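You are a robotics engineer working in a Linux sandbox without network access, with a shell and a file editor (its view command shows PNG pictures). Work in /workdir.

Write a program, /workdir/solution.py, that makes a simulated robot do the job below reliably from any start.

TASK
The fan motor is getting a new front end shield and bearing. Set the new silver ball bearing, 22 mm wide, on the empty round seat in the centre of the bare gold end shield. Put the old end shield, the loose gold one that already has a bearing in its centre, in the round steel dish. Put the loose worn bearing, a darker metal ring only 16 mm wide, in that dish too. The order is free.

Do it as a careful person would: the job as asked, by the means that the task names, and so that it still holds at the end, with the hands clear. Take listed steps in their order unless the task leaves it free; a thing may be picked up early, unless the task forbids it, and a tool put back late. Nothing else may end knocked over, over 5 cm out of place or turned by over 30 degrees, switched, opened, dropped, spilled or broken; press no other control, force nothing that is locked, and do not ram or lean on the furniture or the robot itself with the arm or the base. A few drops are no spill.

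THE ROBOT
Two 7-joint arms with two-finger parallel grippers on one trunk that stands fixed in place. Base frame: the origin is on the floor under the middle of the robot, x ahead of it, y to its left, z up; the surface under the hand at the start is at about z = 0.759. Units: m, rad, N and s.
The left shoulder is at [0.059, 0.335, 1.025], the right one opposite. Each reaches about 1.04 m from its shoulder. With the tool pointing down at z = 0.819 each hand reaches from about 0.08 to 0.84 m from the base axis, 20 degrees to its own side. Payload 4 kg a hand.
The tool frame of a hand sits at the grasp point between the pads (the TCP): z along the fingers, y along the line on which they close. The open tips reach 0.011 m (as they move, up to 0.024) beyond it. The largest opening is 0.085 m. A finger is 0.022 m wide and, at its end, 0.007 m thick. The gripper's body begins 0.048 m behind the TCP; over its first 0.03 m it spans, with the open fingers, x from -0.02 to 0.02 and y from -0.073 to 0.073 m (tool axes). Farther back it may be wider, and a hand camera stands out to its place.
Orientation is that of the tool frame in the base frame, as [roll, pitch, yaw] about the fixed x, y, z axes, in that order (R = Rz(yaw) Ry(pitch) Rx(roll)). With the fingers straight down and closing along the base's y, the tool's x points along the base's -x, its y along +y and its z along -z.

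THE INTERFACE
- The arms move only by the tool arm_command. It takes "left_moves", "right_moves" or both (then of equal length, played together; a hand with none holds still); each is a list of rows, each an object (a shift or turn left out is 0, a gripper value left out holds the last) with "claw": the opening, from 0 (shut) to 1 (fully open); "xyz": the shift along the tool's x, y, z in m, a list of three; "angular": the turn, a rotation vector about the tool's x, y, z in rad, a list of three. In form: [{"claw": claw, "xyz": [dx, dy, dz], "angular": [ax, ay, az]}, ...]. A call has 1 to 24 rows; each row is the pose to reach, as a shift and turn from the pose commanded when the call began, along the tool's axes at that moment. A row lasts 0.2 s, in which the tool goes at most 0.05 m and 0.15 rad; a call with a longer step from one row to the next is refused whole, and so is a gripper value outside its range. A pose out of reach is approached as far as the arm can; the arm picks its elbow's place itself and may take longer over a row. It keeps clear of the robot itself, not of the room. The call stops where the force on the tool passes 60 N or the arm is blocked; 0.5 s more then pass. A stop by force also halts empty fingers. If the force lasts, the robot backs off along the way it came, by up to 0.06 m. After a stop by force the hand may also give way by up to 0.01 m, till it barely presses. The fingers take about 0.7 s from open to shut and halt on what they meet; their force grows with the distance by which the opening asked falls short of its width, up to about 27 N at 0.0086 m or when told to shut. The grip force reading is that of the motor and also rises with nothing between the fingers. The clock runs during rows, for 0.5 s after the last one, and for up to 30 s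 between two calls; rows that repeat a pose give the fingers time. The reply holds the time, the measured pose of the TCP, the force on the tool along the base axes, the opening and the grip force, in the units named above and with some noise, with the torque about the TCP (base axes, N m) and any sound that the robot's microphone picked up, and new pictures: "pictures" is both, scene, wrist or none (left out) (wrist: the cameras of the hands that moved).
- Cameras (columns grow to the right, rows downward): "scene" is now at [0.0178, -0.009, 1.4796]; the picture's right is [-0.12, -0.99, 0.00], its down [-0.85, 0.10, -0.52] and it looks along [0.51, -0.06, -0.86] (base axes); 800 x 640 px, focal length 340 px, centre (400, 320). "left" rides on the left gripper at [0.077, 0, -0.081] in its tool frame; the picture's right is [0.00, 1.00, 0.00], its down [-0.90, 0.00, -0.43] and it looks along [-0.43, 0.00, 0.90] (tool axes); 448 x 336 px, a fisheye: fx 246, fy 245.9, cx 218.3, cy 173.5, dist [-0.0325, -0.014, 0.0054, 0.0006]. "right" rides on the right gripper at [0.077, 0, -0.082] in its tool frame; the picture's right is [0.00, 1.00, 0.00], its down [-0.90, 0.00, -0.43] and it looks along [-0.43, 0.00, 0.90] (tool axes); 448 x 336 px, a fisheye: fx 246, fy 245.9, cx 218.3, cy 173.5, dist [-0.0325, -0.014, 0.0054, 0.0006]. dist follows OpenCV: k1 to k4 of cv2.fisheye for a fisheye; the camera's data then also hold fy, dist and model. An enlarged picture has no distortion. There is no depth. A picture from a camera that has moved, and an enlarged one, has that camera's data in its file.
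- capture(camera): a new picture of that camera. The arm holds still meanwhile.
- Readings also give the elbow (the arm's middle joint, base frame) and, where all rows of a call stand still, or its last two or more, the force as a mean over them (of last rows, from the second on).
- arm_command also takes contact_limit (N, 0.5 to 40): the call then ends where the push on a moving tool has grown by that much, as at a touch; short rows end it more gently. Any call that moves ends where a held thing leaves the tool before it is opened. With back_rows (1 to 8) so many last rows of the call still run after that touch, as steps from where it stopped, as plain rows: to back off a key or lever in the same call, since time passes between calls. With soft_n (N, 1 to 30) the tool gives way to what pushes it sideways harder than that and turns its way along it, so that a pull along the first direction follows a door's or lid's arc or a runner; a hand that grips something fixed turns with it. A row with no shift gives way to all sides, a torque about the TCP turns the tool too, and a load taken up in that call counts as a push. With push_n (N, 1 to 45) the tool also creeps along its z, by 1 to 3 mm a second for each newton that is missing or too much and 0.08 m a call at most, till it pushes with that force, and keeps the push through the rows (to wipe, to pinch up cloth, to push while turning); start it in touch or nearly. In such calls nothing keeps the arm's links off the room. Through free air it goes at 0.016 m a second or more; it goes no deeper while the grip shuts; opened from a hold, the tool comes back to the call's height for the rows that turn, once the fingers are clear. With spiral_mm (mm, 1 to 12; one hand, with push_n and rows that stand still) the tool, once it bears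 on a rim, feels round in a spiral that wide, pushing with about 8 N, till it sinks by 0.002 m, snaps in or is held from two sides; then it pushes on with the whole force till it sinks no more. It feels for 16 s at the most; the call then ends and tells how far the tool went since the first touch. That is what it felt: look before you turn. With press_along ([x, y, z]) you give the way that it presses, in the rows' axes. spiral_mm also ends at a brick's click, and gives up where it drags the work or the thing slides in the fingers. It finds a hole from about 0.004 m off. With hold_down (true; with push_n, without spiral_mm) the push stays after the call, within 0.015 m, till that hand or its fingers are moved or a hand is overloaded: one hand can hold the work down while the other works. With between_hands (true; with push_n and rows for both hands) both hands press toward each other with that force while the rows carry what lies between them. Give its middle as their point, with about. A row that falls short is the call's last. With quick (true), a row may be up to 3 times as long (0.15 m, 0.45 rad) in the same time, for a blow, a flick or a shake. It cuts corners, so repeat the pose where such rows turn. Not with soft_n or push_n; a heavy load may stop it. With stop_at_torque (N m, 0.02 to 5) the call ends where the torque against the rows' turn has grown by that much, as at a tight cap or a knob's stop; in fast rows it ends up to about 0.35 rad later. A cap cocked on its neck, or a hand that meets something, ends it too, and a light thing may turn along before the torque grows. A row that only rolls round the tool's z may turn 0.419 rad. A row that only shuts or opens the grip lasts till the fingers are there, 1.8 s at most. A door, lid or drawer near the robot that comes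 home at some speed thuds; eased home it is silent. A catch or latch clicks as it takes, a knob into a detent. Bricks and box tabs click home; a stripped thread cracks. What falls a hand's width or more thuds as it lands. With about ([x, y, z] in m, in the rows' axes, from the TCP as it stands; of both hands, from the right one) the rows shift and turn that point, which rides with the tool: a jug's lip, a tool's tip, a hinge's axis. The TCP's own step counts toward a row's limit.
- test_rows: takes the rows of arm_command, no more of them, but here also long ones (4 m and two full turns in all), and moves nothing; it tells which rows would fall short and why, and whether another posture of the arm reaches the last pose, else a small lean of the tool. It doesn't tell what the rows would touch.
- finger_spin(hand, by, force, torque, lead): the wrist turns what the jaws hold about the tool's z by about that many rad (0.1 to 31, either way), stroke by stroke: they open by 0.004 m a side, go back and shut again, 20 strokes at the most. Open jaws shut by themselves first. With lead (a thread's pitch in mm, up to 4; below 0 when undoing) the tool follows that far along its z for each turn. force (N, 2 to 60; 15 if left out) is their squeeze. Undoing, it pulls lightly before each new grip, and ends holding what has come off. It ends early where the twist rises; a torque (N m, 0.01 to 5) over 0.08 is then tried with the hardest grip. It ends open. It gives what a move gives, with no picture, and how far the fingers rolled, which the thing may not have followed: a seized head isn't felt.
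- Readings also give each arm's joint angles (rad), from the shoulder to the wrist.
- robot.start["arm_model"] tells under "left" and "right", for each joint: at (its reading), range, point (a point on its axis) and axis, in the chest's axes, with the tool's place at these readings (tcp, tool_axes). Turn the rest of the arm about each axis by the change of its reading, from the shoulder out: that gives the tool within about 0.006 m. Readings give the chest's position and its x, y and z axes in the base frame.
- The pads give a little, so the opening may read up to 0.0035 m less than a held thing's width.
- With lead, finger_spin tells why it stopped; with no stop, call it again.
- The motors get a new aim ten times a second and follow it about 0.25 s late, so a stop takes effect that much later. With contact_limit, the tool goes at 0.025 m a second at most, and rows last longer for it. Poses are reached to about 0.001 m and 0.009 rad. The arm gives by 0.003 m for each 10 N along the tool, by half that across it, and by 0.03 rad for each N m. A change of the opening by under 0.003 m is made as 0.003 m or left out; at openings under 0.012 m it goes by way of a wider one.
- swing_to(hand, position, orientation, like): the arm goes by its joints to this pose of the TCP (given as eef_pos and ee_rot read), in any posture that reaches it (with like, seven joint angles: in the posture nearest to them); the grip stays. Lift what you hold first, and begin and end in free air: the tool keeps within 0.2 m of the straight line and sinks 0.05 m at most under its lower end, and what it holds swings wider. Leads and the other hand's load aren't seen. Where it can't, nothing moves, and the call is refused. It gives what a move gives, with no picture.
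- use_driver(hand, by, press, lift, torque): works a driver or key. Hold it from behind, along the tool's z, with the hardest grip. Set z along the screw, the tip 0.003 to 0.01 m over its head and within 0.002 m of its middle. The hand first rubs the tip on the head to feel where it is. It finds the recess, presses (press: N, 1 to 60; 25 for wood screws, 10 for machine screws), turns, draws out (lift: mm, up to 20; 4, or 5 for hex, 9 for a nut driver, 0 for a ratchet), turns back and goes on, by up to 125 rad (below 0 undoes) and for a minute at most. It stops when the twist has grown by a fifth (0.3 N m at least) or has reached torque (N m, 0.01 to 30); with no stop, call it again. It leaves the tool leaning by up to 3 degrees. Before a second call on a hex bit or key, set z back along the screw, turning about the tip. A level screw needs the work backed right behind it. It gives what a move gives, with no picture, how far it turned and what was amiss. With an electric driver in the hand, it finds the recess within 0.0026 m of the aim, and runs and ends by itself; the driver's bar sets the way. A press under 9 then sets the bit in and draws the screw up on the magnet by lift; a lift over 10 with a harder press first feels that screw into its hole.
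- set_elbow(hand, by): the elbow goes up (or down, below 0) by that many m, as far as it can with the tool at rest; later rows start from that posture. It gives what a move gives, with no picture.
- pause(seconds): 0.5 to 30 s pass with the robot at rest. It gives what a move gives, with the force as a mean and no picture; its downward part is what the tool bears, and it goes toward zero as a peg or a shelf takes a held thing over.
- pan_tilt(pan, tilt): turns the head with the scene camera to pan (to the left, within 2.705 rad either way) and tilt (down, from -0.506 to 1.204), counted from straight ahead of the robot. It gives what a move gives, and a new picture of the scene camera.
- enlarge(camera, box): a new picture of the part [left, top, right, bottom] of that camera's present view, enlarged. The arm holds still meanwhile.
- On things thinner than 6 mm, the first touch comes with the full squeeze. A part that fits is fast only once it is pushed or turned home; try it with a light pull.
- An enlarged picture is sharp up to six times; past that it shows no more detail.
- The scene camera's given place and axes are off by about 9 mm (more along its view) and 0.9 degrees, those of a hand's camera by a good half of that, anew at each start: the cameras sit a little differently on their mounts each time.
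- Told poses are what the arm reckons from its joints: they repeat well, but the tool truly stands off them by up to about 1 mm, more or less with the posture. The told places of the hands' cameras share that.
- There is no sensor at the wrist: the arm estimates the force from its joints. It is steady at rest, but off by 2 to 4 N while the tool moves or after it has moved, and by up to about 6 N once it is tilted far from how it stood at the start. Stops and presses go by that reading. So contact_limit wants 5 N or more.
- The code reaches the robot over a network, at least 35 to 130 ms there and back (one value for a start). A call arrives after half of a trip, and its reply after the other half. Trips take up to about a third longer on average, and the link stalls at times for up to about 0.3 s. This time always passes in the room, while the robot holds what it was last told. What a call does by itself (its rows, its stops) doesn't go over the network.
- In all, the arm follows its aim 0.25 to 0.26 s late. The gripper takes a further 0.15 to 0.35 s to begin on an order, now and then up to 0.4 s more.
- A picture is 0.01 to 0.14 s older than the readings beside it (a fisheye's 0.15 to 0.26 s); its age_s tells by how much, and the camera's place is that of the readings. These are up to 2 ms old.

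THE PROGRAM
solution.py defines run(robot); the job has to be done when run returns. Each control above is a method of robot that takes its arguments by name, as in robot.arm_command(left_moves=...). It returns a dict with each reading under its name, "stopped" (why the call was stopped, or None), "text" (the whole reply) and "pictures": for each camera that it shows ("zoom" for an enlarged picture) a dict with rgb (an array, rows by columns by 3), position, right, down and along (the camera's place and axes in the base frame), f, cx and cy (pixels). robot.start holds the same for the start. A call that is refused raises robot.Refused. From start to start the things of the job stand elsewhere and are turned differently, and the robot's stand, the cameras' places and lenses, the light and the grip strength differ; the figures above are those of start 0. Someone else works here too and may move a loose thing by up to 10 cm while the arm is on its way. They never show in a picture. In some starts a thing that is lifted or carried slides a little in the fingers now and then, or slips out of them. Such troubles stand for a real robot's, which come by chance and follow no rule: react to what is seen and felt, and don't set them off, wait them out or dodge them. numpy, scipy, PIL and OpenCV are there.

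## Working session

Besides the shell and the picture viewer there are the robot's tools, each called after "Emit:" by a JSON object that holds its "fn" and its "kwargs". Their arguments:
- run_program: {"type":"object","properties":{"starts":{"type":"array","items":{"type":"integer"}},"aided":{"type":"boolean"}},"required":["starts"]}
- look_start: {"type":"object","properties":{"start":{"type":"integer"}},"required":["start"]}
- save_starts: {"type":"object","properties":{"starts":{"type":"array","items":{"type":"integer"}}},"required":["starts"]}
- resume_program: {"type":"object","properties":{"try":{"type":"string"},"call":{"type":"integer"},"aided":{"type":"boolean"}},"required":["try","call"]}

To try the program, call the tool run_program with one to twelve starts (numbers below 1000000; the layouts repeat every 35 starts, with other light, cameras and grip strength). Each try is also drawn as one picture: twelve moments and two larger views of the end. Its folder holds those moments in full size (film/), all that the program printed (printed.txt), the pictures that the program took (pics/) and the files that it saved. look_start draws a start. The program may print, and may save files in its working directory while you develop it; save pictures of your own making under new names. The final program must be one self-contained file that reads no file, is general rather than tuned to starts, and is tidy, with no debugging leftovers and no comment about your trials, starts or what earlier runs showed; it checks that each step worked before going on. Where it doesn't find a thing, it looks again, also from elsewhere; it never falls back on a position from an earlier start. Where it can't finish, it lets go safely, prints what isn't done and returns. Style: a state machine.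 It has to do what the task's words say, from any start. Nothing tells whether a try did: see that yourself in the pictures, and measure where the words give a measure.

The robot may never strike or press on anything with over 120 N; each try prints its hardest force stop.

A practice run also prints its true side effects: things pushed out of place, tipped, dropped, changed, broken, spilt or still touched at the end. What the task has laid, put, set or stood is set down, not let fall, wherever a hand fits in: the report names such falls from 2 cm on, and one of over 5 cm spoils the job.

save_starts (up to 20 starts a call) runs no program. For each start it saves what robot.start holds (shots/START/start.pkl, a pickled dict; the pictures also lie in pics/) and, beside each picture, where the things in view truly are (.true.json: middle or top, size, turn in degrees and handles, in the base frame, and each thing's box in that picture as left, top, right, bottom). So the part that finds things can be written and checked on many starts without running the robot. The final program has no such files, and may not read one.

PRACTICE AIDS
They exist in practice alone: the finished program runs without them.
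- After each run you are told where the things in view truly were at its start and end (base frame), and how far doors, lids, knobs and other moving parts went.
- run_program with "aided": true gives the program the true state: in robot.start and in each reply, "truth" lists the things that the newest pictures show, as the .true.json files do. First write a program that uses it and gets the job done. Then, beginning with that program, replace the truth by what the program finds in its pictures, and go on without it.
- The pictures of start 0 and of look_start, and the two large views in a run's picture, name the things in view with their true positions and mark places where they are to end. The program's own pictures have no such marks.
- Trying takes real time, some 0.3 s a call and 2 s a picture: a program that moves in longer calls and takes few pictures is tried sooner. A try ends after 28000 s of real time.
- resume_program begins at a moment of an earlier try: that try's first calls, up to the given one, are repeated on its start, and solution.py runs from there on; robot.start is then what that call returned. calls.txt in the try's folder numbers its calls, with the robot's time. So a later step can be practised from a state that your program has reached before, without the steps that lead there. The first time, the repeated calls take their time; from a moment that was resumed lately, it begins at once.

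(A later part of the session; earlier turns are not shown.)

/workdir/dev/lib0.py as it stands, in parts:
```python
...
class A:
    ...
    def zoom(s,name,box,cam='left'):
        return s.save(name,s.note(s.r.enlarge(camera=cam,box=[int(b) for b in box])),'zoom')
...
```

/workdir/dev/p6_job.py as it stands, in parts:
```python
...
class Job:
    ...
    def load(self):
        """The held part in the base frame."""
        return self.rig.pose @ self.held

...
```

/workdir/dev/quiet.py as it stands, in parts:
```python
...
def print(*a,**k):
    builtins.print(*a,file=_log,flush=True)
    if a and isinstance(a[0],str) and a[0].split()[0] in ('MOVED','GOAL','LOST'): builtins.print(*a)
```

Emit:
{"fn": "run_program", "kwargs": {"starts": [151,152,154,155,156,157,159,160,161,162,163,164]}}

```text
start 151: the program ran to its end; ended at 213 s after 127 calls; force stops 0; side effects: none; picture: runs/032_start151/film.png
truly, at the start (base frame, m): worn bearing middle [0.727, 0.142, 0.763], turned -90.0 degrees; steel parts dish middle [0.627, -0.24, 0.781], turned 1.0 degrees; front end shield middle [0.74, 0.051, 0.772], turned -38.0 degrees; dish top [0.627, -0.24, 0.774], turned 1.0 degrees; new ball bearing middle [0.564, 0.148, 0.763], turned 1.0 degrees; bearing seat top [0.595, 0.03, 0.767], turned -90.0 degrees; plain yoke clamp middle [0.668, -0.071, 0.763], turned 22.0 degrees; left front guard clip middle [0.748, 0.242, 0.838], turned to 90.0 degrees (shut 0.0, open 90.0); bare end shield middle [0.595, 0.03, 0.772], turned -90.0 degrees; steel-bushed yoke clamp middle [0.732, -0.304, 0.763], turned -40.0 degrees; cross-head screwdriver middle [0.805, -0.222, 0.771], turned 43.0 degrees; motor cover middle [0.814, 0.186, 0.865], turned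 -3.0 degrees; green motor lead middle [0.816, -0.154, 0.768]; base cap middle [0.826, -0.271, 0.764], turned -90.0 degrees; motor cowl middle [0.851, 0.155, 0.815], turned -95.0 degrees; meter switch middle [0.616, -0.56, 0.782], turned to 0.0 degrees (shut 0.0, open 90.0)
truly, at the end (base frame, m): worn bearing middle [0.655, -0.268, 0.777], turned -152.0 degrees; steel parts dish middle [0.627, -0.24, 0.781], turned 1.0 degrees; front end shield middle [0.619, -0.232, 0.786], turned -45.0 degrees; dish top [0.627, -0.24, 0.774], turned 1.0 degrees; new ball bearing middle [0.595, 0.03, 0.771], turned -11.0 degrees; bearing seat top [0.595, 0.03, 0.767], turned -91.0 degrees; meter switch middle [0.616, -0.56, 0.782], turned to 0.0 degrees (shut 0.0, open 90.0)
truly, parts that move: left front guard clip turns from 0 (shut) to 90 (open) degrees: 90 at the start, 90 to 90 on the way, 90 at the end; meter switch turns from 0 (shut) to 90 (open) degrees: 0 at the start, 0 to 0 on the way, 0 at the end; right front guard clip turns from 0 (shut) to 90 (open) degrees: 90 at the start, 90 to 90 on the way, 90 at the end; rotor shaft turns from 0 (shut) to 360 (open) degrees: 0 at the start, 0 to 0 on the way, 0 at the end

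start 152: the program ran to its end; ended at 229 s after 136 calls; force stops 0; side effects: none; picture: runs/032_start152/film.png
truly, at the start (base frame, m): worn bearing middle [0.812, 0.128, 0.763], turned -39.0 degrees; steel parts dish middle [0.715, -0.17, 0.781], turned -90.0 degrees; front end shield middle [0.84, 0.051, 0.772], turned -38.0 degrees; dish top [0.715, -0.17, 0.774], turned -90.0 degrees; new ball bearing middle [0.71, 0.13, 0.763], turned -90.0 degrees; bearing seat top [0.695, 0.03, 0.767], turned -90.0 degrees; bare end shield middle [0.695, 0.03, 0.772], turned -90.0 degrees; left front guard clip middle [0.848, 0.242, 0.838], turned to 90.0 degrees (shut 0.0, open 90.0); plain yoke clamp middle [0.768, -0.071, 0.763], turned 22.0 degrees; steel-bushed yoke clamp middle [0.832, -0.304, 0.763], turned -40.0 degrees; motor cover middle [0.914, 0.186, 0.865], turned -3.0 degrees
truly, at the end (base frame, m): worn bearing middle [0.707, -0.2, 0.777], turned -62.0 degrees; steel parts dish middle [0.715, -0.17, 0.781], turned -90.0 degrees; front end shield middle [0.707, -0.155, 0.786], turned -54.0 degrees; dish top [0.715, -0.17, 0.774], turned -90.0 degrees; new ball bearing middle [0.694, 0.03, 0.771], turned -98.0 degrees; bearing seat top [0.694, 0.03, 0.767], turned -90.0 degrees
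truly, parts that move: left front guard clip turns from 0 (shut) to 90 (open) degrees: 90 at the start, 90 to 90 on the way, 90 at the end; right front guard clip turns from 0 (shut) to 90 (open) degrees: 90 at the start, 90 to 90 on the way, 90 at the end; rotor shaft turns from 0 (shut) to 360 (open) degrees: 0 at the start, 0 to 0 on the way, 0 at the end

start 154: the program ran to its end; ended at 221 s after 133 calls; force stops 0; side effects: none; picture: runs/032_start154/film.png
truly, at the start (base frame, m): worn bearing middle [0.727, 0.192, 0.763], turned -90.0 degrees; steel parts dish middle [0.615, -0.12, 0.781], turned -90.0 degrees; front end shield middle [0.74, 0.101, 0.772], turned -38.0 degrees; dish top [0.615, -0.12, 0.774], turned -90.0 degrees; new ball bearing middle [0.61, 0.18, 0.763], turned -90.0 degrees; bearing seat top [0.587, 0.1, 0.767], turned 30.0 degrees; plain yoke clamp middle [0.668, -0.021, 0.763], turned 22.0 degrees; bare end shield middle [0.587, 0.1, 0.772], turned 30.0 degrees; steel-bushed yoke clamp middle [0.732, -0.254, 0.763], turned -40.0 degrees; left front guard clip middle [0.748, 0.292, 0.838], turned to 90.0 degrees (shut 0.0, open 90.0)
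truly, at the end (base frame, m): worn bearing middle [0.646, -0.144, 0.777], turned -130.0 degrees; steel parts dish middle [0.615, -0.12, 0.781], turned -90.0 degrees; front end shield middle [0.611, -0.11, 0.786], turned -39.0 degrees; dish top [0.615, -0.12, 0.774], turned -90.0 degrees; new ball bearing middle [0.586, 0.1, 0.771], turned -99.0 degrees; bearing seat top [0.586, 0.1, 0.767], turned 30.0 degrees; meter switch middle [0.616, -0.51, 0.782], turned to 0.0 degrees (shut 0.0, open 90.0); left front guard clip middle [0.748, 0.292, 0.838], turned to 90.0 degrees (shut 0.0, open 90.0)
truly, parts that move: left front guard clip turns from 0 (shut) to 90 (open) degrees: 90 at the start, 90 to 90 on the way, 90 at the end; meter switch turns from 0 (shut) to 90 (open) degrees: 0 at the start, 0 to 0 on the way, 0 at the end; right front guard clip turns from 0 (shut) to 90 (open) degrees: 90 at the start, 90 to 90 on the way, 90 at the end; rotor shaft turns from 0 (shut) to 360 (open) degrees: 0 at the start, 0 to 0 on the way, 0 at the end

start 155: the program ran to its end; ended at 219 s after 125 calls; force stops 0; side effects: none; picture: runs/032_start155/film.png
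truly, at the start (base frame, m): worn bearing middle [0.771, 0.098, 0.763], turned 170.0 degrees; steel parts dish middle [0.655, -0.234, 0.781], turned -88.0 degrees; front end shield middle [0.79, 0.001, 0.772], turned -38.0 degrees; dish top [0.655, -0.234, 0.774], turned -88.0 degrees; new ball bearing middle [0.66, 0.08, 0.763], turned -90.0 degrees; bearing seat top [0.64, -0.003, 0.767], turned -38.0 degrees; plain yoke clamp middle [0.718, -0.121, 0.763], turned 22.0 degrees; bare end shield middle [0.64, -0.003, 0.772], turned -38.0 degrees; steel-bushed yoke clamp middle [0.782, -0.354, 0.763], turned -40.0 degrees; cross-head screwdriver middle [0.855, -0.272, 0.771], turned 43.0 degrees; green motor lead middle [0.866, -0.204, 0.768]
truly, at the end (base frame, m): worn bearing middle [0.693, -0.249, 0.777], turned 161.0 degrees; steel parts dish middle [0.655, -0.234, 0.781], turned -88.0 degrees; front end shield middle [0.647, -0.225, 0.786], turned -44.0 degrees; dish top [0.655, -0.234, 0.774], turned -88.0 degrees; new ball bearing middle [0.639, -0.003, 0.771], turned -98.0 degrees; bearing seat top [0.639, -0.003, 0.767], turned -38.0 degrees
truly, parts that move: right front guard clip turns from 0 (shut) to 90 (open) degrees: 90 at the start, 90 to 90 on the way, 90 at the end; rotor shaft turns from 0 (shut) to 360 (open) degrees: 0 at the start, 0 to 0 on the way, 0 at the end

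start 156: the program ran to its end; ended at 250 s after 151 calls; force stops 0; side effects: none; picture: runs/032_start156/film.png
truly, at the start (base frame, m): worn bearing middle [0.727, 0.192, 0.763], turned -90.0 degrees; steel parts dish middle [0.615, -0.12, 0.781], turned -90.0 degrees; front end shield middle [0.74, 0.101, 0.772], turned -38.0 degrees; dish top [0.615, -0.12, 0.774], turned -90.0 degrees; new ball bearing middle [0.61, 0.18, 0.763], turned -90.0 degrees; bearing seat top [0.583, 0.07, 0.767], turned 90.0 degrees; left front guard clip middle [0.748, 0.292, 0.838], turned to 90.0 degrees (shut 0.0, open 90.0); motor cover middle [0.814, 0.236, 0.865], turned -3.0 degrees; bare end shield middle [0.583, 0.07, 0.772], turned 90.0 degrees; motor cowl middle [0.851, 0.205, 0.815], turned -95.0 degrees; rear fan guard middle [0.889, 0.26, 0.835], turned -89.0 degrees; plain yoke clamp middle [0.668, -0.021, 0.763], turned 22.0 degrees
truly, at the end (base frame, m): worn bearing middle [0.646, -0.145, 0.777], turned -54.0 degrees; steel parts dish middle [0.615, -0.12, 0.781], turned -90.0 degrees; front end shield middle [0.607, -0.113, 0.786], turned -40.0 degrees; dish top [0.615, -0.12, 0.774], turned -90.0 degrees; new ball bearing middle [0.583, 0.07, 0.771], turned -102.0 degrees; bearing seat top [0.583, 0.07, 0.767], turned 90.0 degrees; meter switch middle [0.616, -0.51, 0.782], turned to 0.0 degrees (shut 0.0, open 90.0); left front guard clip middle [0.748, 0.292, 0.838], turned to 90.0 degrees (shut 0.0, open 90.0)
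truly, parts that move: left front guard clip turns from 0 (shut) to 90 (open) degrees: 90 at the start, 90 to 90 on the way, 90 at the end; meter switch turns from 0 (shut) to 90 (open) degrees: 0 at the start, 0 to 0 on the way, 0 at the end; right front guard clip turns from 0 (shut) to 90 (open) degrees: 90 at the start, 90 to 90 on the way, 90 at the end; rotor shaft turns from 0 (shut) to 360 (open) degrees: 0 at the start, 0 to 0 on the way, 0 at the end

start 157: the program ran to its end; ended at 220 s after 126 calls; force stops 0; side effects: none; picture: runs/032_start157/film.png
truly, at the start (base frame, m): steel parts dish middle [0.715, -0.12, 0.781], turned -90.0 degrees; front end shield middle [0.84, 0.101, 0.772], turned -38.0 degrees; dish top [0.715, -0.12, 0.774], turned -90.0 degrees; new ball bearing middle [0.665, 0.189, 0.763], turned -11.0 degrees; bearing seat top [0.695, 0.08, 0.767], turned -90.0 degrees; bare end shield middle [0.695, 0.08, 0.772], turned -90.0 degrees; left front guard clip middle [0.848, 0.292, 0.838], turned to 90.0 degrees (shut 0.0, open 90.0)
truly, at the end (base frame, m): worn bearing middle [0.748, -0.142, 0.777], turned -10.0 degrees; steel parts dish middle [0.715, -0.12, 0.781], turned -90.0 degrees; front end shield middle [0.706, -0.114, 0.786], turned -35.0 degrees; dish top [0.715, -0.12, 0.774], turned -90.0 degrees; new ball bearing middle [0.695, 0.081, 0.771], turned -18.0 degrees; bearing seat top [0.695, 0.081, 0.767], turned -90.0 degrees
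truly, parts that move: left front guard clip turns from 0 (shut) to 90 (open) degrees: 90 at the start, 90 to 90 on the way, 90 at the end; right front guard clip turns from 0 (shut) to 90 (open) degrees: 90 at the start, 90 to 90 on the way, 90 at the end; rotor shaft turns from 0 (shut) to 360 (open) degrees: 0 at the start, 0 to 0 on the way, 0 at the end

start 159: the program ran to its end; ended at 215 s after 129 calls; force stops 0; side effects: none; picture: runs/032_start159/film.png
truly, at the start (base frame, m): worn bearing middle [0.777, 0.142, 0.763], turned -90.0 degrees; steel parts dish middle [0.662, -0.184, 0.781], turned 77.0 degrees; front end shield middle [0.79, 0.051, 0.772], turned -38.0 degrees; dish top [0.662, -0.184, 0.774], turned 77.0 degrees; new ball bearing middle [0.644, 0.14, 0.763], turned -151.0 degrees; bearing seat top [0.645, 0.03, 0.767], turned -90.0 degrees; bare end shield middle [0.645, 0.03, 0.772], turned -90.0 degrees; plain yoke clamp middle [0.718, -0.071, 0.763], turned 22.0 degrees; left front guard clip middle [0.798, 0.242, 0.838], turned to 90.0 degrees (shut 0.0, open 90.0)
truly, at the end (base frame, m): worn bearing middle [0.693, -0.209, 0.777], turned -115.0 degrees; steel parts dish middle [0.662, -0.184, 0.781], turned 77.0 degrees; front end shield middle [0.654, -0.177, 0.786], turned -40.0 degrees; dish top [0.662, -0.184, 0.774], turned 77.0 degrees; new ball bearing middle [0.645, 0.03, 0.771], turned -161.0 degrees; bearing seat top [0.645, 0.03, 0.767], turned -90.0 degrees
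truly, parts that move: left front guard clip turns from 0 (shut) to 90 (open) degrees: 90 at the start, 90 to 90 on the way, 90 at the end; right front guard clip turns from 0 (shut) to 90 (open) degrees: 90 at the start, 90 to 90 on the way, 90 at the end; rotor shaft turns from 0 (shut) to 360 (open) degrees: 0 at the start, 0 to 0 on the way, 0 at the end

start 160: the program ran to its end; ended at 217 s after 128 calls; force stops 0; side effects: none; picture: runs/032_start160/film.png
truly, at the start (base frame, m): steel parts dish middle [0.667, -0.248, 0.781], turned -82.0 degrees; front end shield middle [0.79, 0.051, 0.772], turned -38.0 degrees; dish top [0.667, -0.248, 0.774], turned -82.0 degrees; new ball bearing middle [0.637, 0.149, 0.763], turned -152.0 degrees; bearing seat top [0.655, 0.038, 0.767], turned -165.0 degrees; bare end shield middle [0.655, 0.038, 0.772], turned -165.0 degrees
truly, at the end (base frame, m): worn bearing middle [0.695, -0.276, 0.777], turned -119.0 degrees; steel parts dish middle [0.667, -0.248, 0.781], turned -82.0 degrees; front end shield middle [0.66, -0.24, 0.786], turned -43.0 degrees; dish top [0.667, -0.248, 0.774], turned -82.0 degrees; new ball bearing middle [0.655, 0.038, 0.771], turned -161.0 degrees; bearing seat top [0.655, 0.038, 0.767], turned -165.0 degrees
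truly, parts that move: right front guard clip turns from 0 (shut) to 90 (open) degrees: 90 at the start, 90 to 90 on the way, 90 at the end; rotor shaft turns from 0 (shut) to 360 (open) degrees: 0 at the start, 0 to 0 on the way, 0 at the end; meter switch turns from 0 (shut) to 90 (open) degrees: 0 at the start, 0 to 0 on the way, 0 at the end

start 161: the program ran to its end; ended at 218 s after 123 calls; force stops 0; side effects: none; picture: runs/032_start161/film.png
truly, at the start (base frame, m): worn bearing middle [0.777, 0.192, 0.763], turned -90.0 degrees; steel parts dish middle [0.665, -0.12, 0.781], turned -90.0 degrees; front end shield middle [0.79, 0.101, 0.772], turned -38.0 degrees; dish top [0.665, -0.12, 0.774], turned -90.0 degrees; new ball bearing middle [0.629, 0.166, 0.763], turned -11.0 degrees; bearing seat top [0.637, 0.09, 0.767], turned 104.0 degrees; plain yoke clamp middle [0.718, -0.021, 0.763], turned 22.0 degrees; steel-bushed yoke clamp middle [0.782, -0.254, 0.763], turned -40.0 degrees; cross-head screwdriver middle [0.855, -0.172, 0.771], turned 43.0 degrees; bare end shield middle [0.637, 0.09, 0.772], turned 104.0 degrees; meter switch middle [0.666, -0.51, 0.782], turned to 0.0 degrees (shut 0.0, open 90.0)
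truly, at the end (base frame, m): worn bearing middle [0.696, -0.143, 0.777], turned -128.0 degrees; steel parts dish middle [0.665, -0.12, 0.781], turned -90.0 degrees; front end shield middle [0.656, -0.113, 0.786], turned -37.0 degrees; dish top [0.665, -0.12, 0.774], turned -90.0 degrees; new ball bearing middle [0.638, 0.09, 0.771], turned -17.0 degrees; bearing seat top [0.638, 0.09, 0.767], turned 105.0 degrees
truly, parts that move: meter switch turns from 0 (shut) to 90 (open) degrees: 0 at the start, 0 to 0 on the way, 0 at the end; left front guard clip turns from 0 (shut) to 90 (open) degrees: 90 at the start, 90 to 90 on the way, 90 at the end; right front guard clip turns from 0 (shut) to 90 (open) degrees: 90 at the start, 90 to 90 on the way, 90 at the end; rotor shaft turns from 0 (shut) to 360 (open) degrees: 0 at the start, 0 to 0 on the way, 0 at the end

start 162: the program ran to its end; ended at 221 s after 127 calls; force stops 0; side effects: none; picture: runs/032_start162/film.png
truly, at the start (base frame, m): worn bearing middle [0.777, 0.142, 0.763], turned -90.0 degrees; steel parts dish middle [0.645, -0.227, 0.781], turned -96.0 degrees; front end shield middle [0.79, 0.051, 0.772], turned -38.0 degrees; dish top [0.645, -0.227, 0.774], turned -96.0 degrees; new ball bearing middle [0.67, 0.141, 0.763], turned -66.0 degrees; bearing seat top [0.645, 0.03, 0.767], turned -90.0 degrees; plain yoke clamp middle [0.718, -0.071, 0.763], turned 22.0 degrees; steel-bushed yoke clamp middle [0.782, -0.304, 0.763], turned -40.0 degrees; bare end shield middle [0.645, 0.03, 0.772], turned -90.0 degrees; cross-head screwdriver middle [0.855, -0.222, 0.771], turned 43.0 degrees
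truly, at the end (base frame, m): worn bearing middle [0.676, -0.227, 0.777], turned -129.0 degrees; steel parts dish middle [0.645, -0.227, 0.781], turned -96.0 degrees; front end shield middle [0.632, -0.215, 0.786], turned -43.0 degrees; dish top [0.645, -0.227, 0.774], turned -96.0 degrees; new ball bearing middle [0.645, 0.03, 0.771], turned -75.0 degrees; bearing seat top [0.645, 0.03, 0.767], turned -90.0 degrees
truly, parts that move: left front guard clip turns from 0 (shut) to 90 (open) degrees: 90 at the start, 90 to 90 on the way, 90 at the end; right front guard clip turns from 0 (shut) to 90 (open) degrees: 90 at the start, 90 to 90 on the way, 90 at the end; rotor shaft turns from 0 (shut) to 360 (open) degrees: 0 at the start, 0 to 0 on the way, 0 at the end

start 163: the program ran to its end; ended at 218 s after 131 calls; force stops 0; side effects: none; picture: runs/032_start163/film.png
truly, at the start (base frame, m): worn bearing middle [0.716, 0.137, 0.763], turned 17.0 degrees; steel parts dish middle [0.605, -0.203, 0.781], turned -79.0 degrees; front end shield middle [0.74, 0.051, 0.772], turned -38.0 degrees; dish top [0.605, -0.203, 0.774], turned -79.0 degrees; new ball bearing middle [0.608, 0.145, 0.763], turned -169.0 degrees; bearing seat top [0.595, 0.03, 0.767], turned -90.0 degrees; left front guard clip middle [0.748, 0.242, 0.838], turned to 90.0 degrees (shut 0.0, open 90.0); bare end shield middle [0.595, 0.03, 0.772], turned -90.0 degrees; plain yoke clamp middle [0.668, -0.071, 0.763], turned 22.0 degrees; motor cover middle [0.814, 0.186, 0.865], turned -3.0 degrees
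truly, at the end (base frame, m): worn bearing middle [0.627, -0.225, 0.777], turned -25.0 degrees; steel parts dish middle [0.605, -0.203, 0.781], turned -79.0 degrees; front end shield middle [0.593, -0.191, 0.786], turned -45.0 degrees; dish top [0.605, -0.203, 0.774], turned -79.0 degrees; new ball bearing middle [0.595, 0.03, 0.771], turned -180.0 degrees; bearing seat top [0.595, 0.03, 0.767], turned -90.0 degrees; meter switch middle [0.616, -0.56, 0.782], turned to 0.0 degrees (shut 0.0, open 90.0)
truly, parts that move: left front guard clip turns from 0 (shut) to 90 (open) degrees: 90 at the start, 90 to 90 on the way, 90 at the end; meter switch turns from 0 (shut) to 90 (open) degrees: 0 at the start, 0 to 0 on the way, 0 at the end; right front guard clip turns from 0 (shut) to 90 (open) degrees: 90 at the start, 90 to 90 on the way, 90 at the end; rotor shaft turns from 0 (shut) to 360 (open) degrees: 0 at the start, 0 to 0 on the way, 0 at the end

start 164: the program ran to its end; ended at 211 s after 129 calls; force stops 0; side effects: none; picture: runs/032_start164/film.png
truly, at the start (base frame, m): worn bearing middle [0.769, 0.187, 0.763], turned 13.0 degrees; steel parts dish middle [0.665, -0.12, 0.781], turned -90.0 degrees; front end shield middle [0.79, 0.101, 0.772], turned -38.0 degrees; dish top [0.665, -0.12, 0.774], turned -90.0 degrees; new ball bearing middle [0.652, 0.175, 0.763], turned 51.0 degrees; bearing seat top [0.645, 0.08, 0.767], turned -90.0 degrees; plain yoke clamp middle [0.718, -0.021, 0.763], turned 22.0 degrees; steel-bushed yoke clamp middle [0.782, -0.254, 0.763], turned -40.0 degrees; bare end shield middle [0.645, 0.08, 0.772], turned -90.0 degrees; cross-head screwdriver middle [0.855, -0.172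, 0.771], turned 43.0 degrees; meter switch middle [0.666, -0.51, 0.782], turned to 0.0 degrees (shut 0.0, open 90.0)
truly, at the end (base frame, m): worn bearing middle [0.69, -0.139, 0.777], turned -24.0 degrees; steel parts dish middle [0.665, -0.12, 0.781], turned -90.0 degrees; front end shield middle [0.651, -0.108, 0.786], turned -37.0 degrees; dish top [0.665, -0.12, 0.774], turned -90.0 degrees; new ball bearing middle [0.644, 0.081, 0.771], turned 43.0 degrees; bearing seat top [0.644, 0.081, 0.767], turned -90.0 degrees
truly, parts that move: meter switch turns from 0 (shut) to 90 (open) degrees: 0 at the start, 0 to 0 on the way, 0 at the end; left front guard clip turns from 0 (shut) to 90 (open) degrees: 90 at the start, 90 to 90 on the way, 90 at the end; right front guard clip turns from 0 (shut) to 90 (open) degrees: 90 at the start, 90 to 90 on the way, 90 at the end; rotor shaft turns from 0 (shut) to 360 (open) degrees: 0 at the start, 0 to 0 on the way, 0 at the end
```

```bash
cd /workdir && for r in runs/032_start*; do echo "$r printed:[$(cat $r/printed.txt)] pics $(ls $r/pics/*.png | wc -l)"; done; head -5 runs/032_start156/calls.txt; ls runs/032_start156/pics/*.png | xargs -n1 basename | tr '\n' ' '; echo; ls runs/032_start152/pics/*.png | xargs -n1 basename | tr '\n' ' '; python3 - <<'E'
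import glob,cv2,numpy as np
def mont(fs,cols,size,out):
    ims=[]
    for f,lab in fs:
        im=cv2.resize(cv2.imread(f),(size,size),interpolation=cv2.INTER_AREA); cv2.putText(im,lab,(4,18),0,0.55,(0,255,255),2); ims.append(im)
    while len(ims)%cols: ims.append(np.zeros_like(ims[0]))
    cv2.imwrite(out,np.vstack([np.hstack(ims[i:i+cols]) for i in range(0,len(ims),cols)]))
fs=sorted(glob.glob('runs/032_start156/pics/*zoom.png'))[6:]
mont([(f,f.split('/')[-1][:3]) for f in fs],7,190,'pics/f156.png')
fs=sorted(glob.glob('runs/032_start152/pics/*zoom.png'))[6:]
mont([(f,f.split('/')[-1][:3]) for f in fs],7,190,'pics/f152.png')
L=[]
for r in sorted(glob.glob('runs/032_start*')):
    z=sorted(glob.glob(r+'/pics/*zoom.png'))
    L+=[(z[-6],r[-3:]),(z[-2],r[-3:])]
mont(L,6,220,'pics/fend.png')
E
```

```text
runs/032_start151 printed:[] pics 38
runs/032_start152 printed:[] pics 40
runs/032_start154 printed:[] pics 38
runs/032_start155 printed:[] pics 38
runs/032_start156 printed:[] pics 43
runs/032_start157 printed:[] pics 38
runs/032_start159 printed:[] pics 38
runs/032_start160 printed:[] pics 38
runs/032_start161 printed:[] pics 38
runs/032_start162 printed:[] pics 38
runs/032_start163 printed:[] pics 38
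runs/032_start164 printed:[] pics 38
1 3.6 s arm_command
2 5.5 s arm_command
3 12.8 s swing_to
4 14.1 s pan_tilt
5 15.3 s pan_tilt
000_left.png 000_right.png 000_scene.png 006_scene.png 007_scene.png 009_zoom.png 011_zoom.png 015_zoom.png 019_zoom.png 023_zoom.png 026_zoom.png 030_zoom.png 034_zoom.png 039_zoom.png 047_zoom.png 049_zoom.png 060_zoom.png 062_zoom.png 067_zoom.png 074_zoom.png 076_zoom.png 087_zoom.png 089_zoom.png 093_zoom.png 096_zoom.png 101_zoom.png 108_zoom.png 110_zoom.png 122_zoom.png 124_zoom.png 127_zoom.png 129_zoom.png 133_zoom.png 136_zoom.png 141_zoom.png 151_zoom.png 153_zoom.png 162_zoom.png 164_zoom.png 167_zoom.png 169_zoom.png 172_zoom.png 174_zoom.png 
000_left.png 000_right.png 000_scene.png 006_scene.png 007_scene.png 009_zoom.png 011_zoom.png 015_zoom.png 019_zoom.png 022_zoom.png 026_zoom.png 030_zoom.png 034_zoom.png 039_zoom.png 049_zoom.png 051_zoom.png 063_zoom.png 066_zoom.png 069_zoom.png 073_zoom.png 077_zoom.png 085_zoom.png 087_zoom.png 099_zoom.png 101_zoom.png 104_zoom.png 106_zoom.png 110_zoom.png 113_zoom.png 117_zoom.png 122_zoom.png 131_zoom.png 133_zoom.png 142_zoom.png 144_zoom.png 147_zoom.png 149_zoom.png 153_zoom.png 156_zoom.png 158_zoom.png 
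```

View /workdir/pics/f156.png

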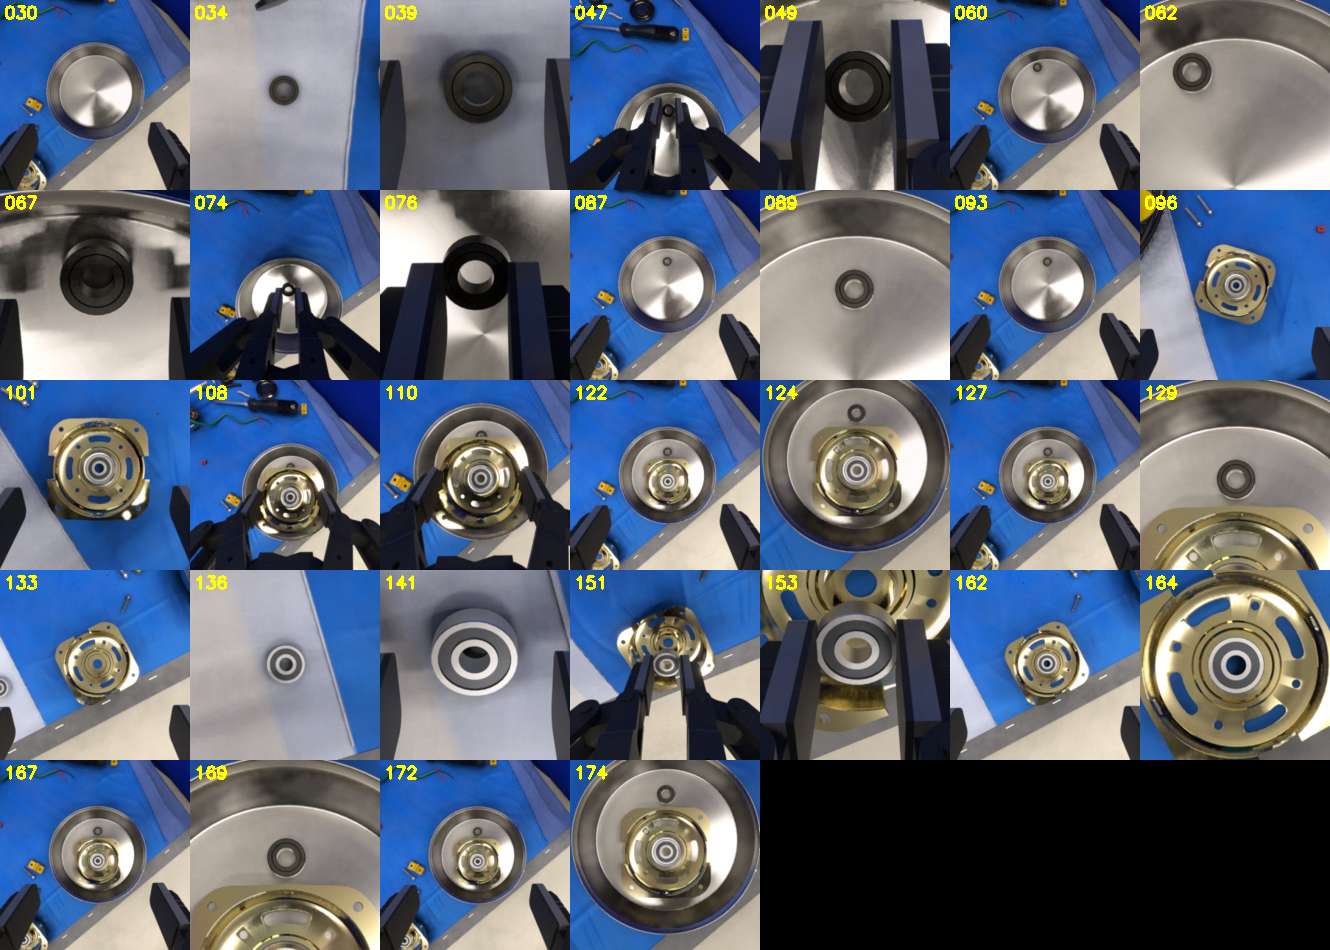

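View /workdir/pics/fend.png

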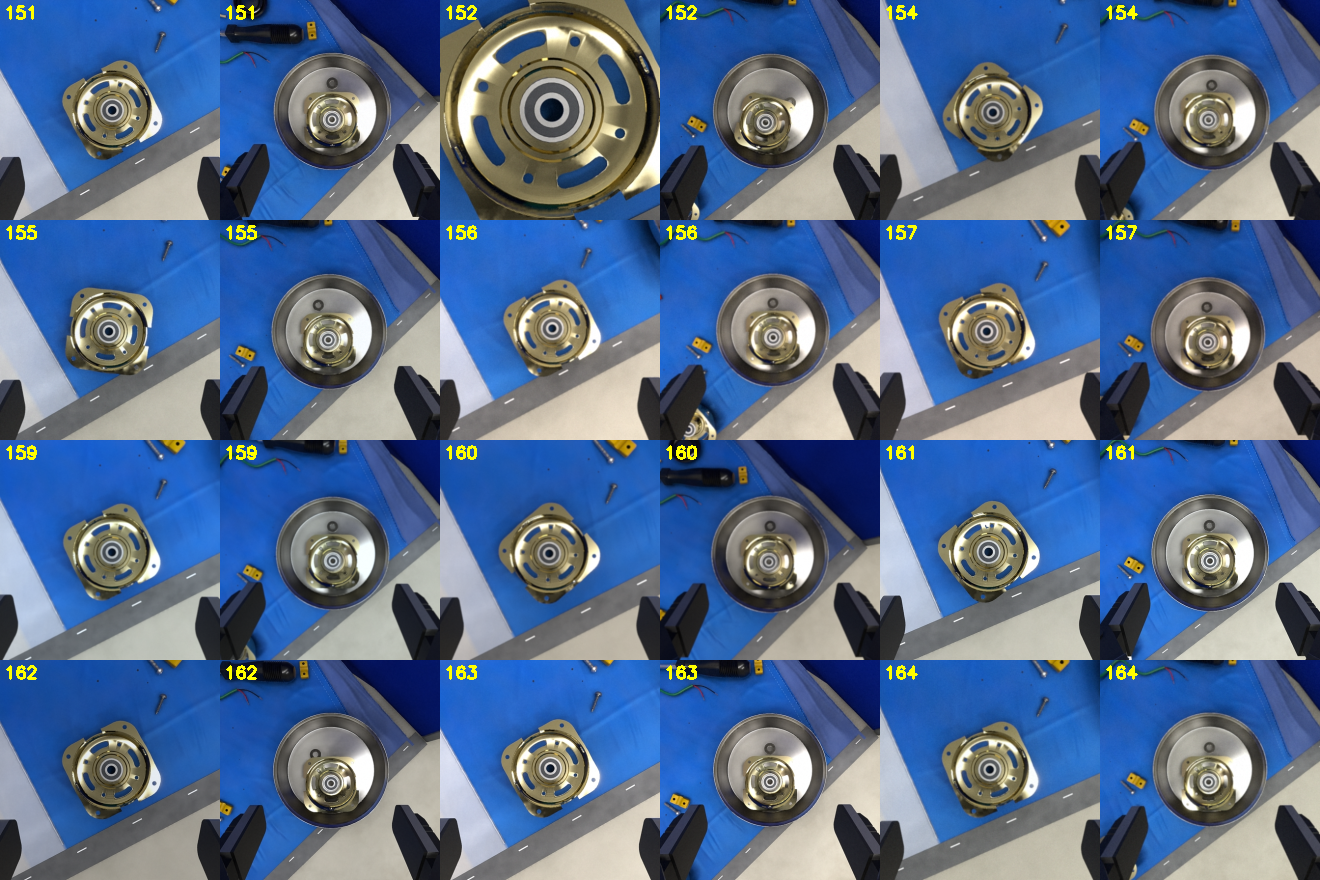

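```bash
cd /workdir && sed -n 36,56p runs/032_start156/calls.txt | tr '\n' ';'; echo; sed -n 34,54p runs/032_start164/calls.txt | tr '\n' ';'; echo; for n in 047 049 060 062; do python3 -c "
import json; d=json.load(open('runs/032_start156/pics/${n}_zoom.json')); print({k:d[k] for k in d if k in ('position','time_s','t')})"; done; ls runs/032_start156/pics | grep -v zoom | head -20
```

```text
36 97.1 s pause;37 97.3 s enlarge;38 98.4 s pause;39 98.5 s enlarge;40 100.2 s arm_command;41 103.0 s arm_command;42 103.8 s arm_command;43 104.6 s arm_command;44 105.9 s arm_command;45 107.2 s arm_command;46 109.2 s arm_command;47 110.3 s pause;48 110.4 s enlarge;49 111.6 s pause;50 111.7 s enlarge;51 117.9 s arm_command;52 120.1 s arm_command;53 121.2 s pause;54 121.4 s enlarge;55 123.1 s arm_command;56 124.8 s arm_command;
34 89.5 s arm_command;35 94.5 s arm_command;36 95.5 s pause;37 95.6 s enlarge;38 96.8 s pause;39 96.8 s enlarge;40 97.9 s arm_command;41 99.9 s arm_command;42 100.7 s arm_command;43 102.8 s arm_command;44 104.4 s arm_command;45 105.8 s arm_command;46 107.8 s arm_command;47 108.9 s pause;48 108.9 s enlarge;49 110.1 s pause;50 110.2 s enlarge;51 111.6 s arm_command;52 112.7 s pause;53 112.8 s enlarge;54 115.8 s arm_command;
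{'position': [0.6567, -0.1519, 0.9534]}
{'position': [0.6567, -0.1519, 0.9535]}
{'position': [0.6136, -0.1204, 1.0316]}
{'position': [0.6136, -0.1204, 1.0317]}
000_left.json
000_left.png
000_right.json
000_right.png
000_scene.json
000_scene.png
006_scene.json
006_scene.png
007_scene.json
007_scene.png
```

View /workdir/pics/f152.png

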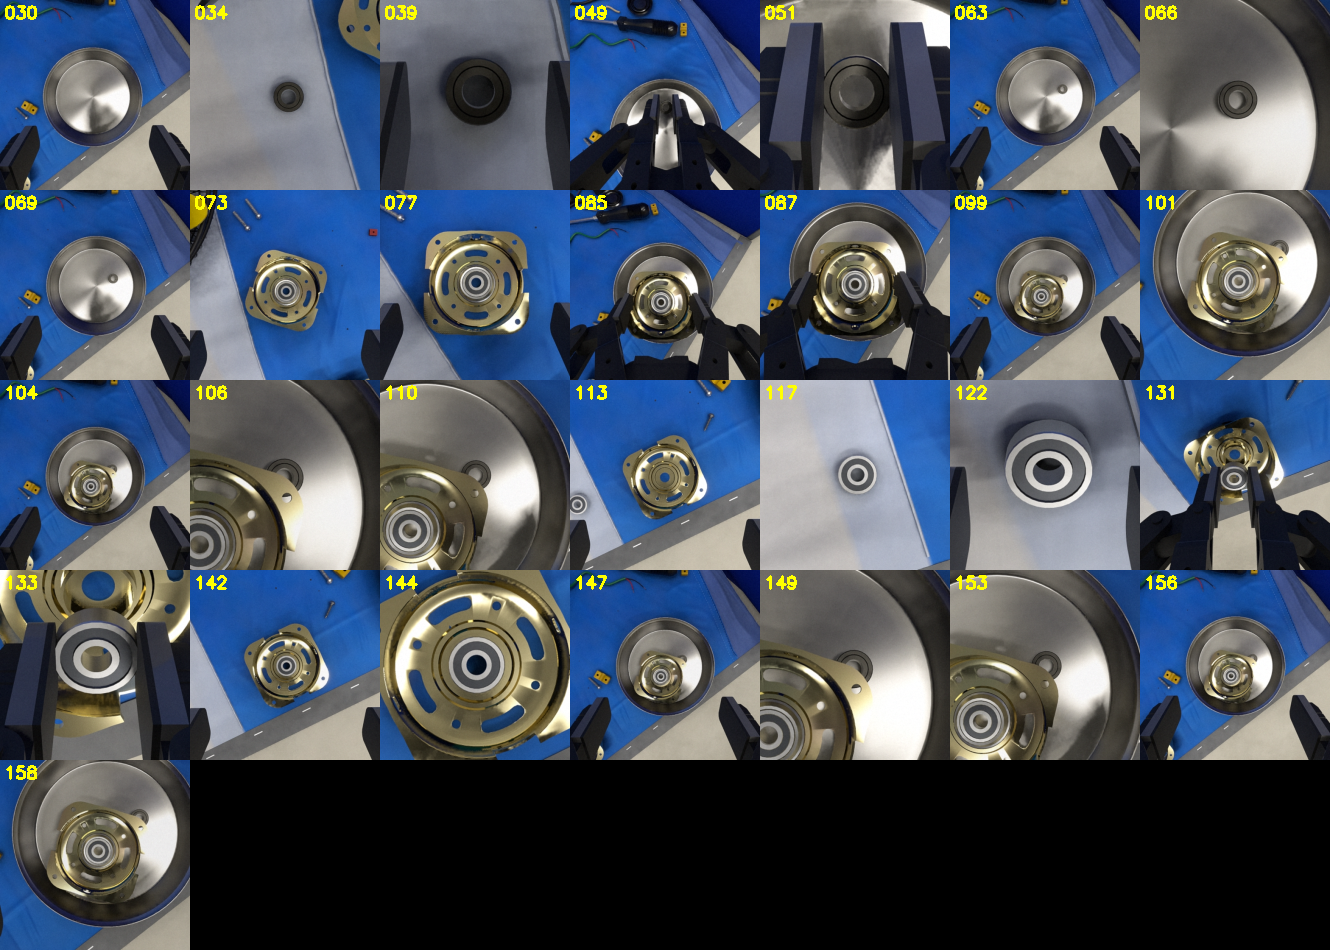

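```bash
cd /workdir && cp solution.py dev/final_12of12.py && cat > solution.py <<'E'
def run(robot):
    s = robot.start
    print(s.get("stopped"), s["left_width"], s["left_eef_pos"], s["left_ft_force"], s["text"][:260])
E
```

```text
(no output)
```

Emit:
{"fn": "resume_program", "kwargs": {"try": "runs/032_start156", "call": 43}}

```text
start 156: the program ran to its end; ended at 105 s after 0 calls; force stops 0; side effects: old bush is still touched; picture: runs/033_start156/film.png
truly, at the start (base frame, m): worn bearing middle [0.727, 0.192, 0.763], turned -90.0 degrees; steel parts dish middle [0.615, -0.12, 0.781], turned -90.0 degrees; front end shield middle [0.74, 0.101, 0.772], turned -38.0 degrees; dish top [0.615, -0.12, 0.774], turned -90.0 degrees; new ball bearing middle [0.61, 0.18, 0.763], turned -90.0 degrees; bearing seat top [0.583, 0.07, 0.767], turned 90.0 degrees; left front guard clip middle [0.748, 0.292, 0.838], turned to 90.0 degrees (shut 0.0, open 90.0); motor cover middle [0.814, 0.236, 0.865], turned -3.0 degrees; bare end shield middle [0.583, 0.07, 0.772], turned 90.0 degrees; motor cowl middle [0.851, 0.205, 0.815], turned -95.0 degrees; rear fan guard middle [0.889, 0.26, 0.835], turned -89.0 degrees; plain yoke clamp middle [0.668, -0.021, 0.763], turned 22.0 degrees
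truly, at the end (base frame, m): worn bearing middle [0.645, -0.146, 0.786], turned -104.0 degrees; steel parts dish middle [0.615, -0.12, 0.781], turned -90.0 degrees; front end shield middle [0.74, 0.101, 0.772], turned -38.0 degrees; dish top [0.615, -0.12, 0.774], turned -90.0 degrees; new ball bearing middle [0.61, 0.18, 0.763], turned -90.0 degrees; bearing seat top [0.583, 0.07, 0.767], turned 90.0 degrees; plain yoke clamp middle [0.668, -0.021, 0.763], turned 22.0 degrees; cross-head screwdriver middle [0.805, -0.172, 0.771], turned 43.0 degrees; steel-bushed yoke clamp middle [0.732, -0.254, 0.763], turned -40.0 degrees; green motor lead middle [0.816, -0.104, 0.768]; base cap middle [0.826, -0.221, 0.764], turned -90.0 degrees; bare end shield middle [0.583, 0.07, 0.772], turned 90.0 degrees; fan capacitor middle [0.875, -0.234, 0.769], turned -22.0 degrees; wound stator middle [0.875, -0.044, 0.797], turned -91.0 degrees; neon mains tester middle [0.842, -0.282, 0.767], turned -177.0 degrees; propeller nut middle [0.91, -0.164, 0.767], turned -90.0 degrees
truly, parts that move: left front guard clip turns from 0 (shut) to 90 (open) degrees: 90 at the start, 90 to 90 on the way, 90 at the end; meter switch turns from 0 (shut) to 90 (open) degrees: 0 at the start, 0 to 0 on the way, 0 at the end; rotor shaft turns from 0 (shut) to 360 (open) degrees: 0 at the start, 0 to 0 on the way, 0 at the end
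None 0.0161 [0.6408, -0.1425, 0.8111] [0.2, -1.3, -1.0] t: 104.6
left_eef_pos: [0.6408, -0.1425, 0.8111]
left_ee_rot: [-3.091, -0.555, -0.69]
left_ft_force: [0.2, -1.3, -1.0]
left_wrist_torque: [0.3, -0.08, -0.02]
left_width: 0.0161
left_grip_force: 39.6
left_joint angles: [0.59, 0.963, -0.227, 1.297, 0.616, 0.393,
```

Emit:
{"fn": "resume_program", "kwargs": {"try": "runs/032_start156", "call": 44}}

```text
start 156: the program ran to its end; ended at 107 s after 0 calls; force stops 0; side effects: old bush is still touched; picture: runs/034_start156/film.png
truly, at the start (base frame, m): worn bearing middle [0.727, 0.192, 0.763], turned -90.0 degrees; steel parts dish middle [0.615, -0.12, 0.781], turned -90.0 degrees; front end shield middle [0.74, 0.101, 0.772], turned -38.0 degrees; dish top [0.615, -0.12, 0.774], turned -90.0 degrees; new ball bearing middle [0.61, 0.18, 0.763], turned -90.0 degrees; bearing seat top [0.583, 0.07, 0.767], turned 90.0 degrees; left front guard clip middle [0.748, 0.292, 0.838], turned to 90.0 degrees (shut 0.0, open 90.0); motor cover middle [0.814, 0.236, 0.865], turned -3.0 degrees; bare end shield middle [0.583, 0.07, 0.772], turned 90.0 degrees; motor cowl middle [0.851, 0.205, 0.815], turned -95.0 degrees; rear fan guard middle [0.889, 0.26, 0.835], turned -89.0 degrees; plain yoke clamp middle [0.668, -0.021, 0.763], turned 22.0 degrees
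truly, at the end (base frame, m): worn bearing middle [0.645, -0.146, 0.778], turned -104.0 degrees; steel parts dish middle [0.615, -0.12, 0.781], turned -90.0 degrees; front end shield middle [0.74, 0.101, 0.772], turned -38.0 degrees; dish top [0.615, -0.12, 0.774], turned -90.0 degrees; new ball bearing middle [0.61, 0.18, 0.763], turned -90.0 degrees; bearing seat top [0.583, 0.07, 0.767], turned 90.0 degrees; plain yoke clamp middle [0.668, -0.021, 0.763], turned 22.0 degrees; lead ends middle [0.764, -0.168, 0.761], turned -90.0 degrees; cross-head screwdriver middle [0.805, -0.172, 0.771], turned 43.0 degrees; motor screw middle [0.669, -0.003, 0.763], turned 93.0 degrees; steel-bushed yoke clamp middle [0.732, -0.254, 0.763], turned -40.0 degrees; green motor lead middle [0.816, -0.104, 0.768]; fibre spacer middle [0.77, -0.015, 0.761], turned -115.0 degrees; base cap middle [0.826, -0.221, 0.764], turned -90.0 degrees; insulating sleeve middle [0.852, -0.173, 0.762]; bare end shield middle [0.583, 0.07, 0.772], turned 90.0 degrees
truly, parts that move: left front guard clip turns from 0 (shut) to 90 (open) degrees: 90 at the start, 90 to 90 on the way, 90 at the end
stopped in row 8 (left hand): the force on the tool changed by as much as was asked; the commanded pose now lies on the row's line, as far along as the tool got 0.0161 [0.6406, -0.1423, 0.803] [-2.1, -1.4, 1.3] t: 106.8
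left_eef_pos: [0.6406, -0.1423, 0.803]
left_ee_rot: [-3.1, -0.555, -0.686]
left_ft_force: [-2.1, -1.4, 1.3]
left_wrist_torque: [0.27, -0.18, 0.07]
left_width: 0.0161
left_grip_force: 39.6
left_joint angles: [0.588, 0.976, -0.223, 1.3, 0.616, 0.375, -0
```

```bash
cd /workdir && cp dev/final_12of12.py solution.py && cmp solution.py dev/final.py && echo restored
```

```text
restored
```

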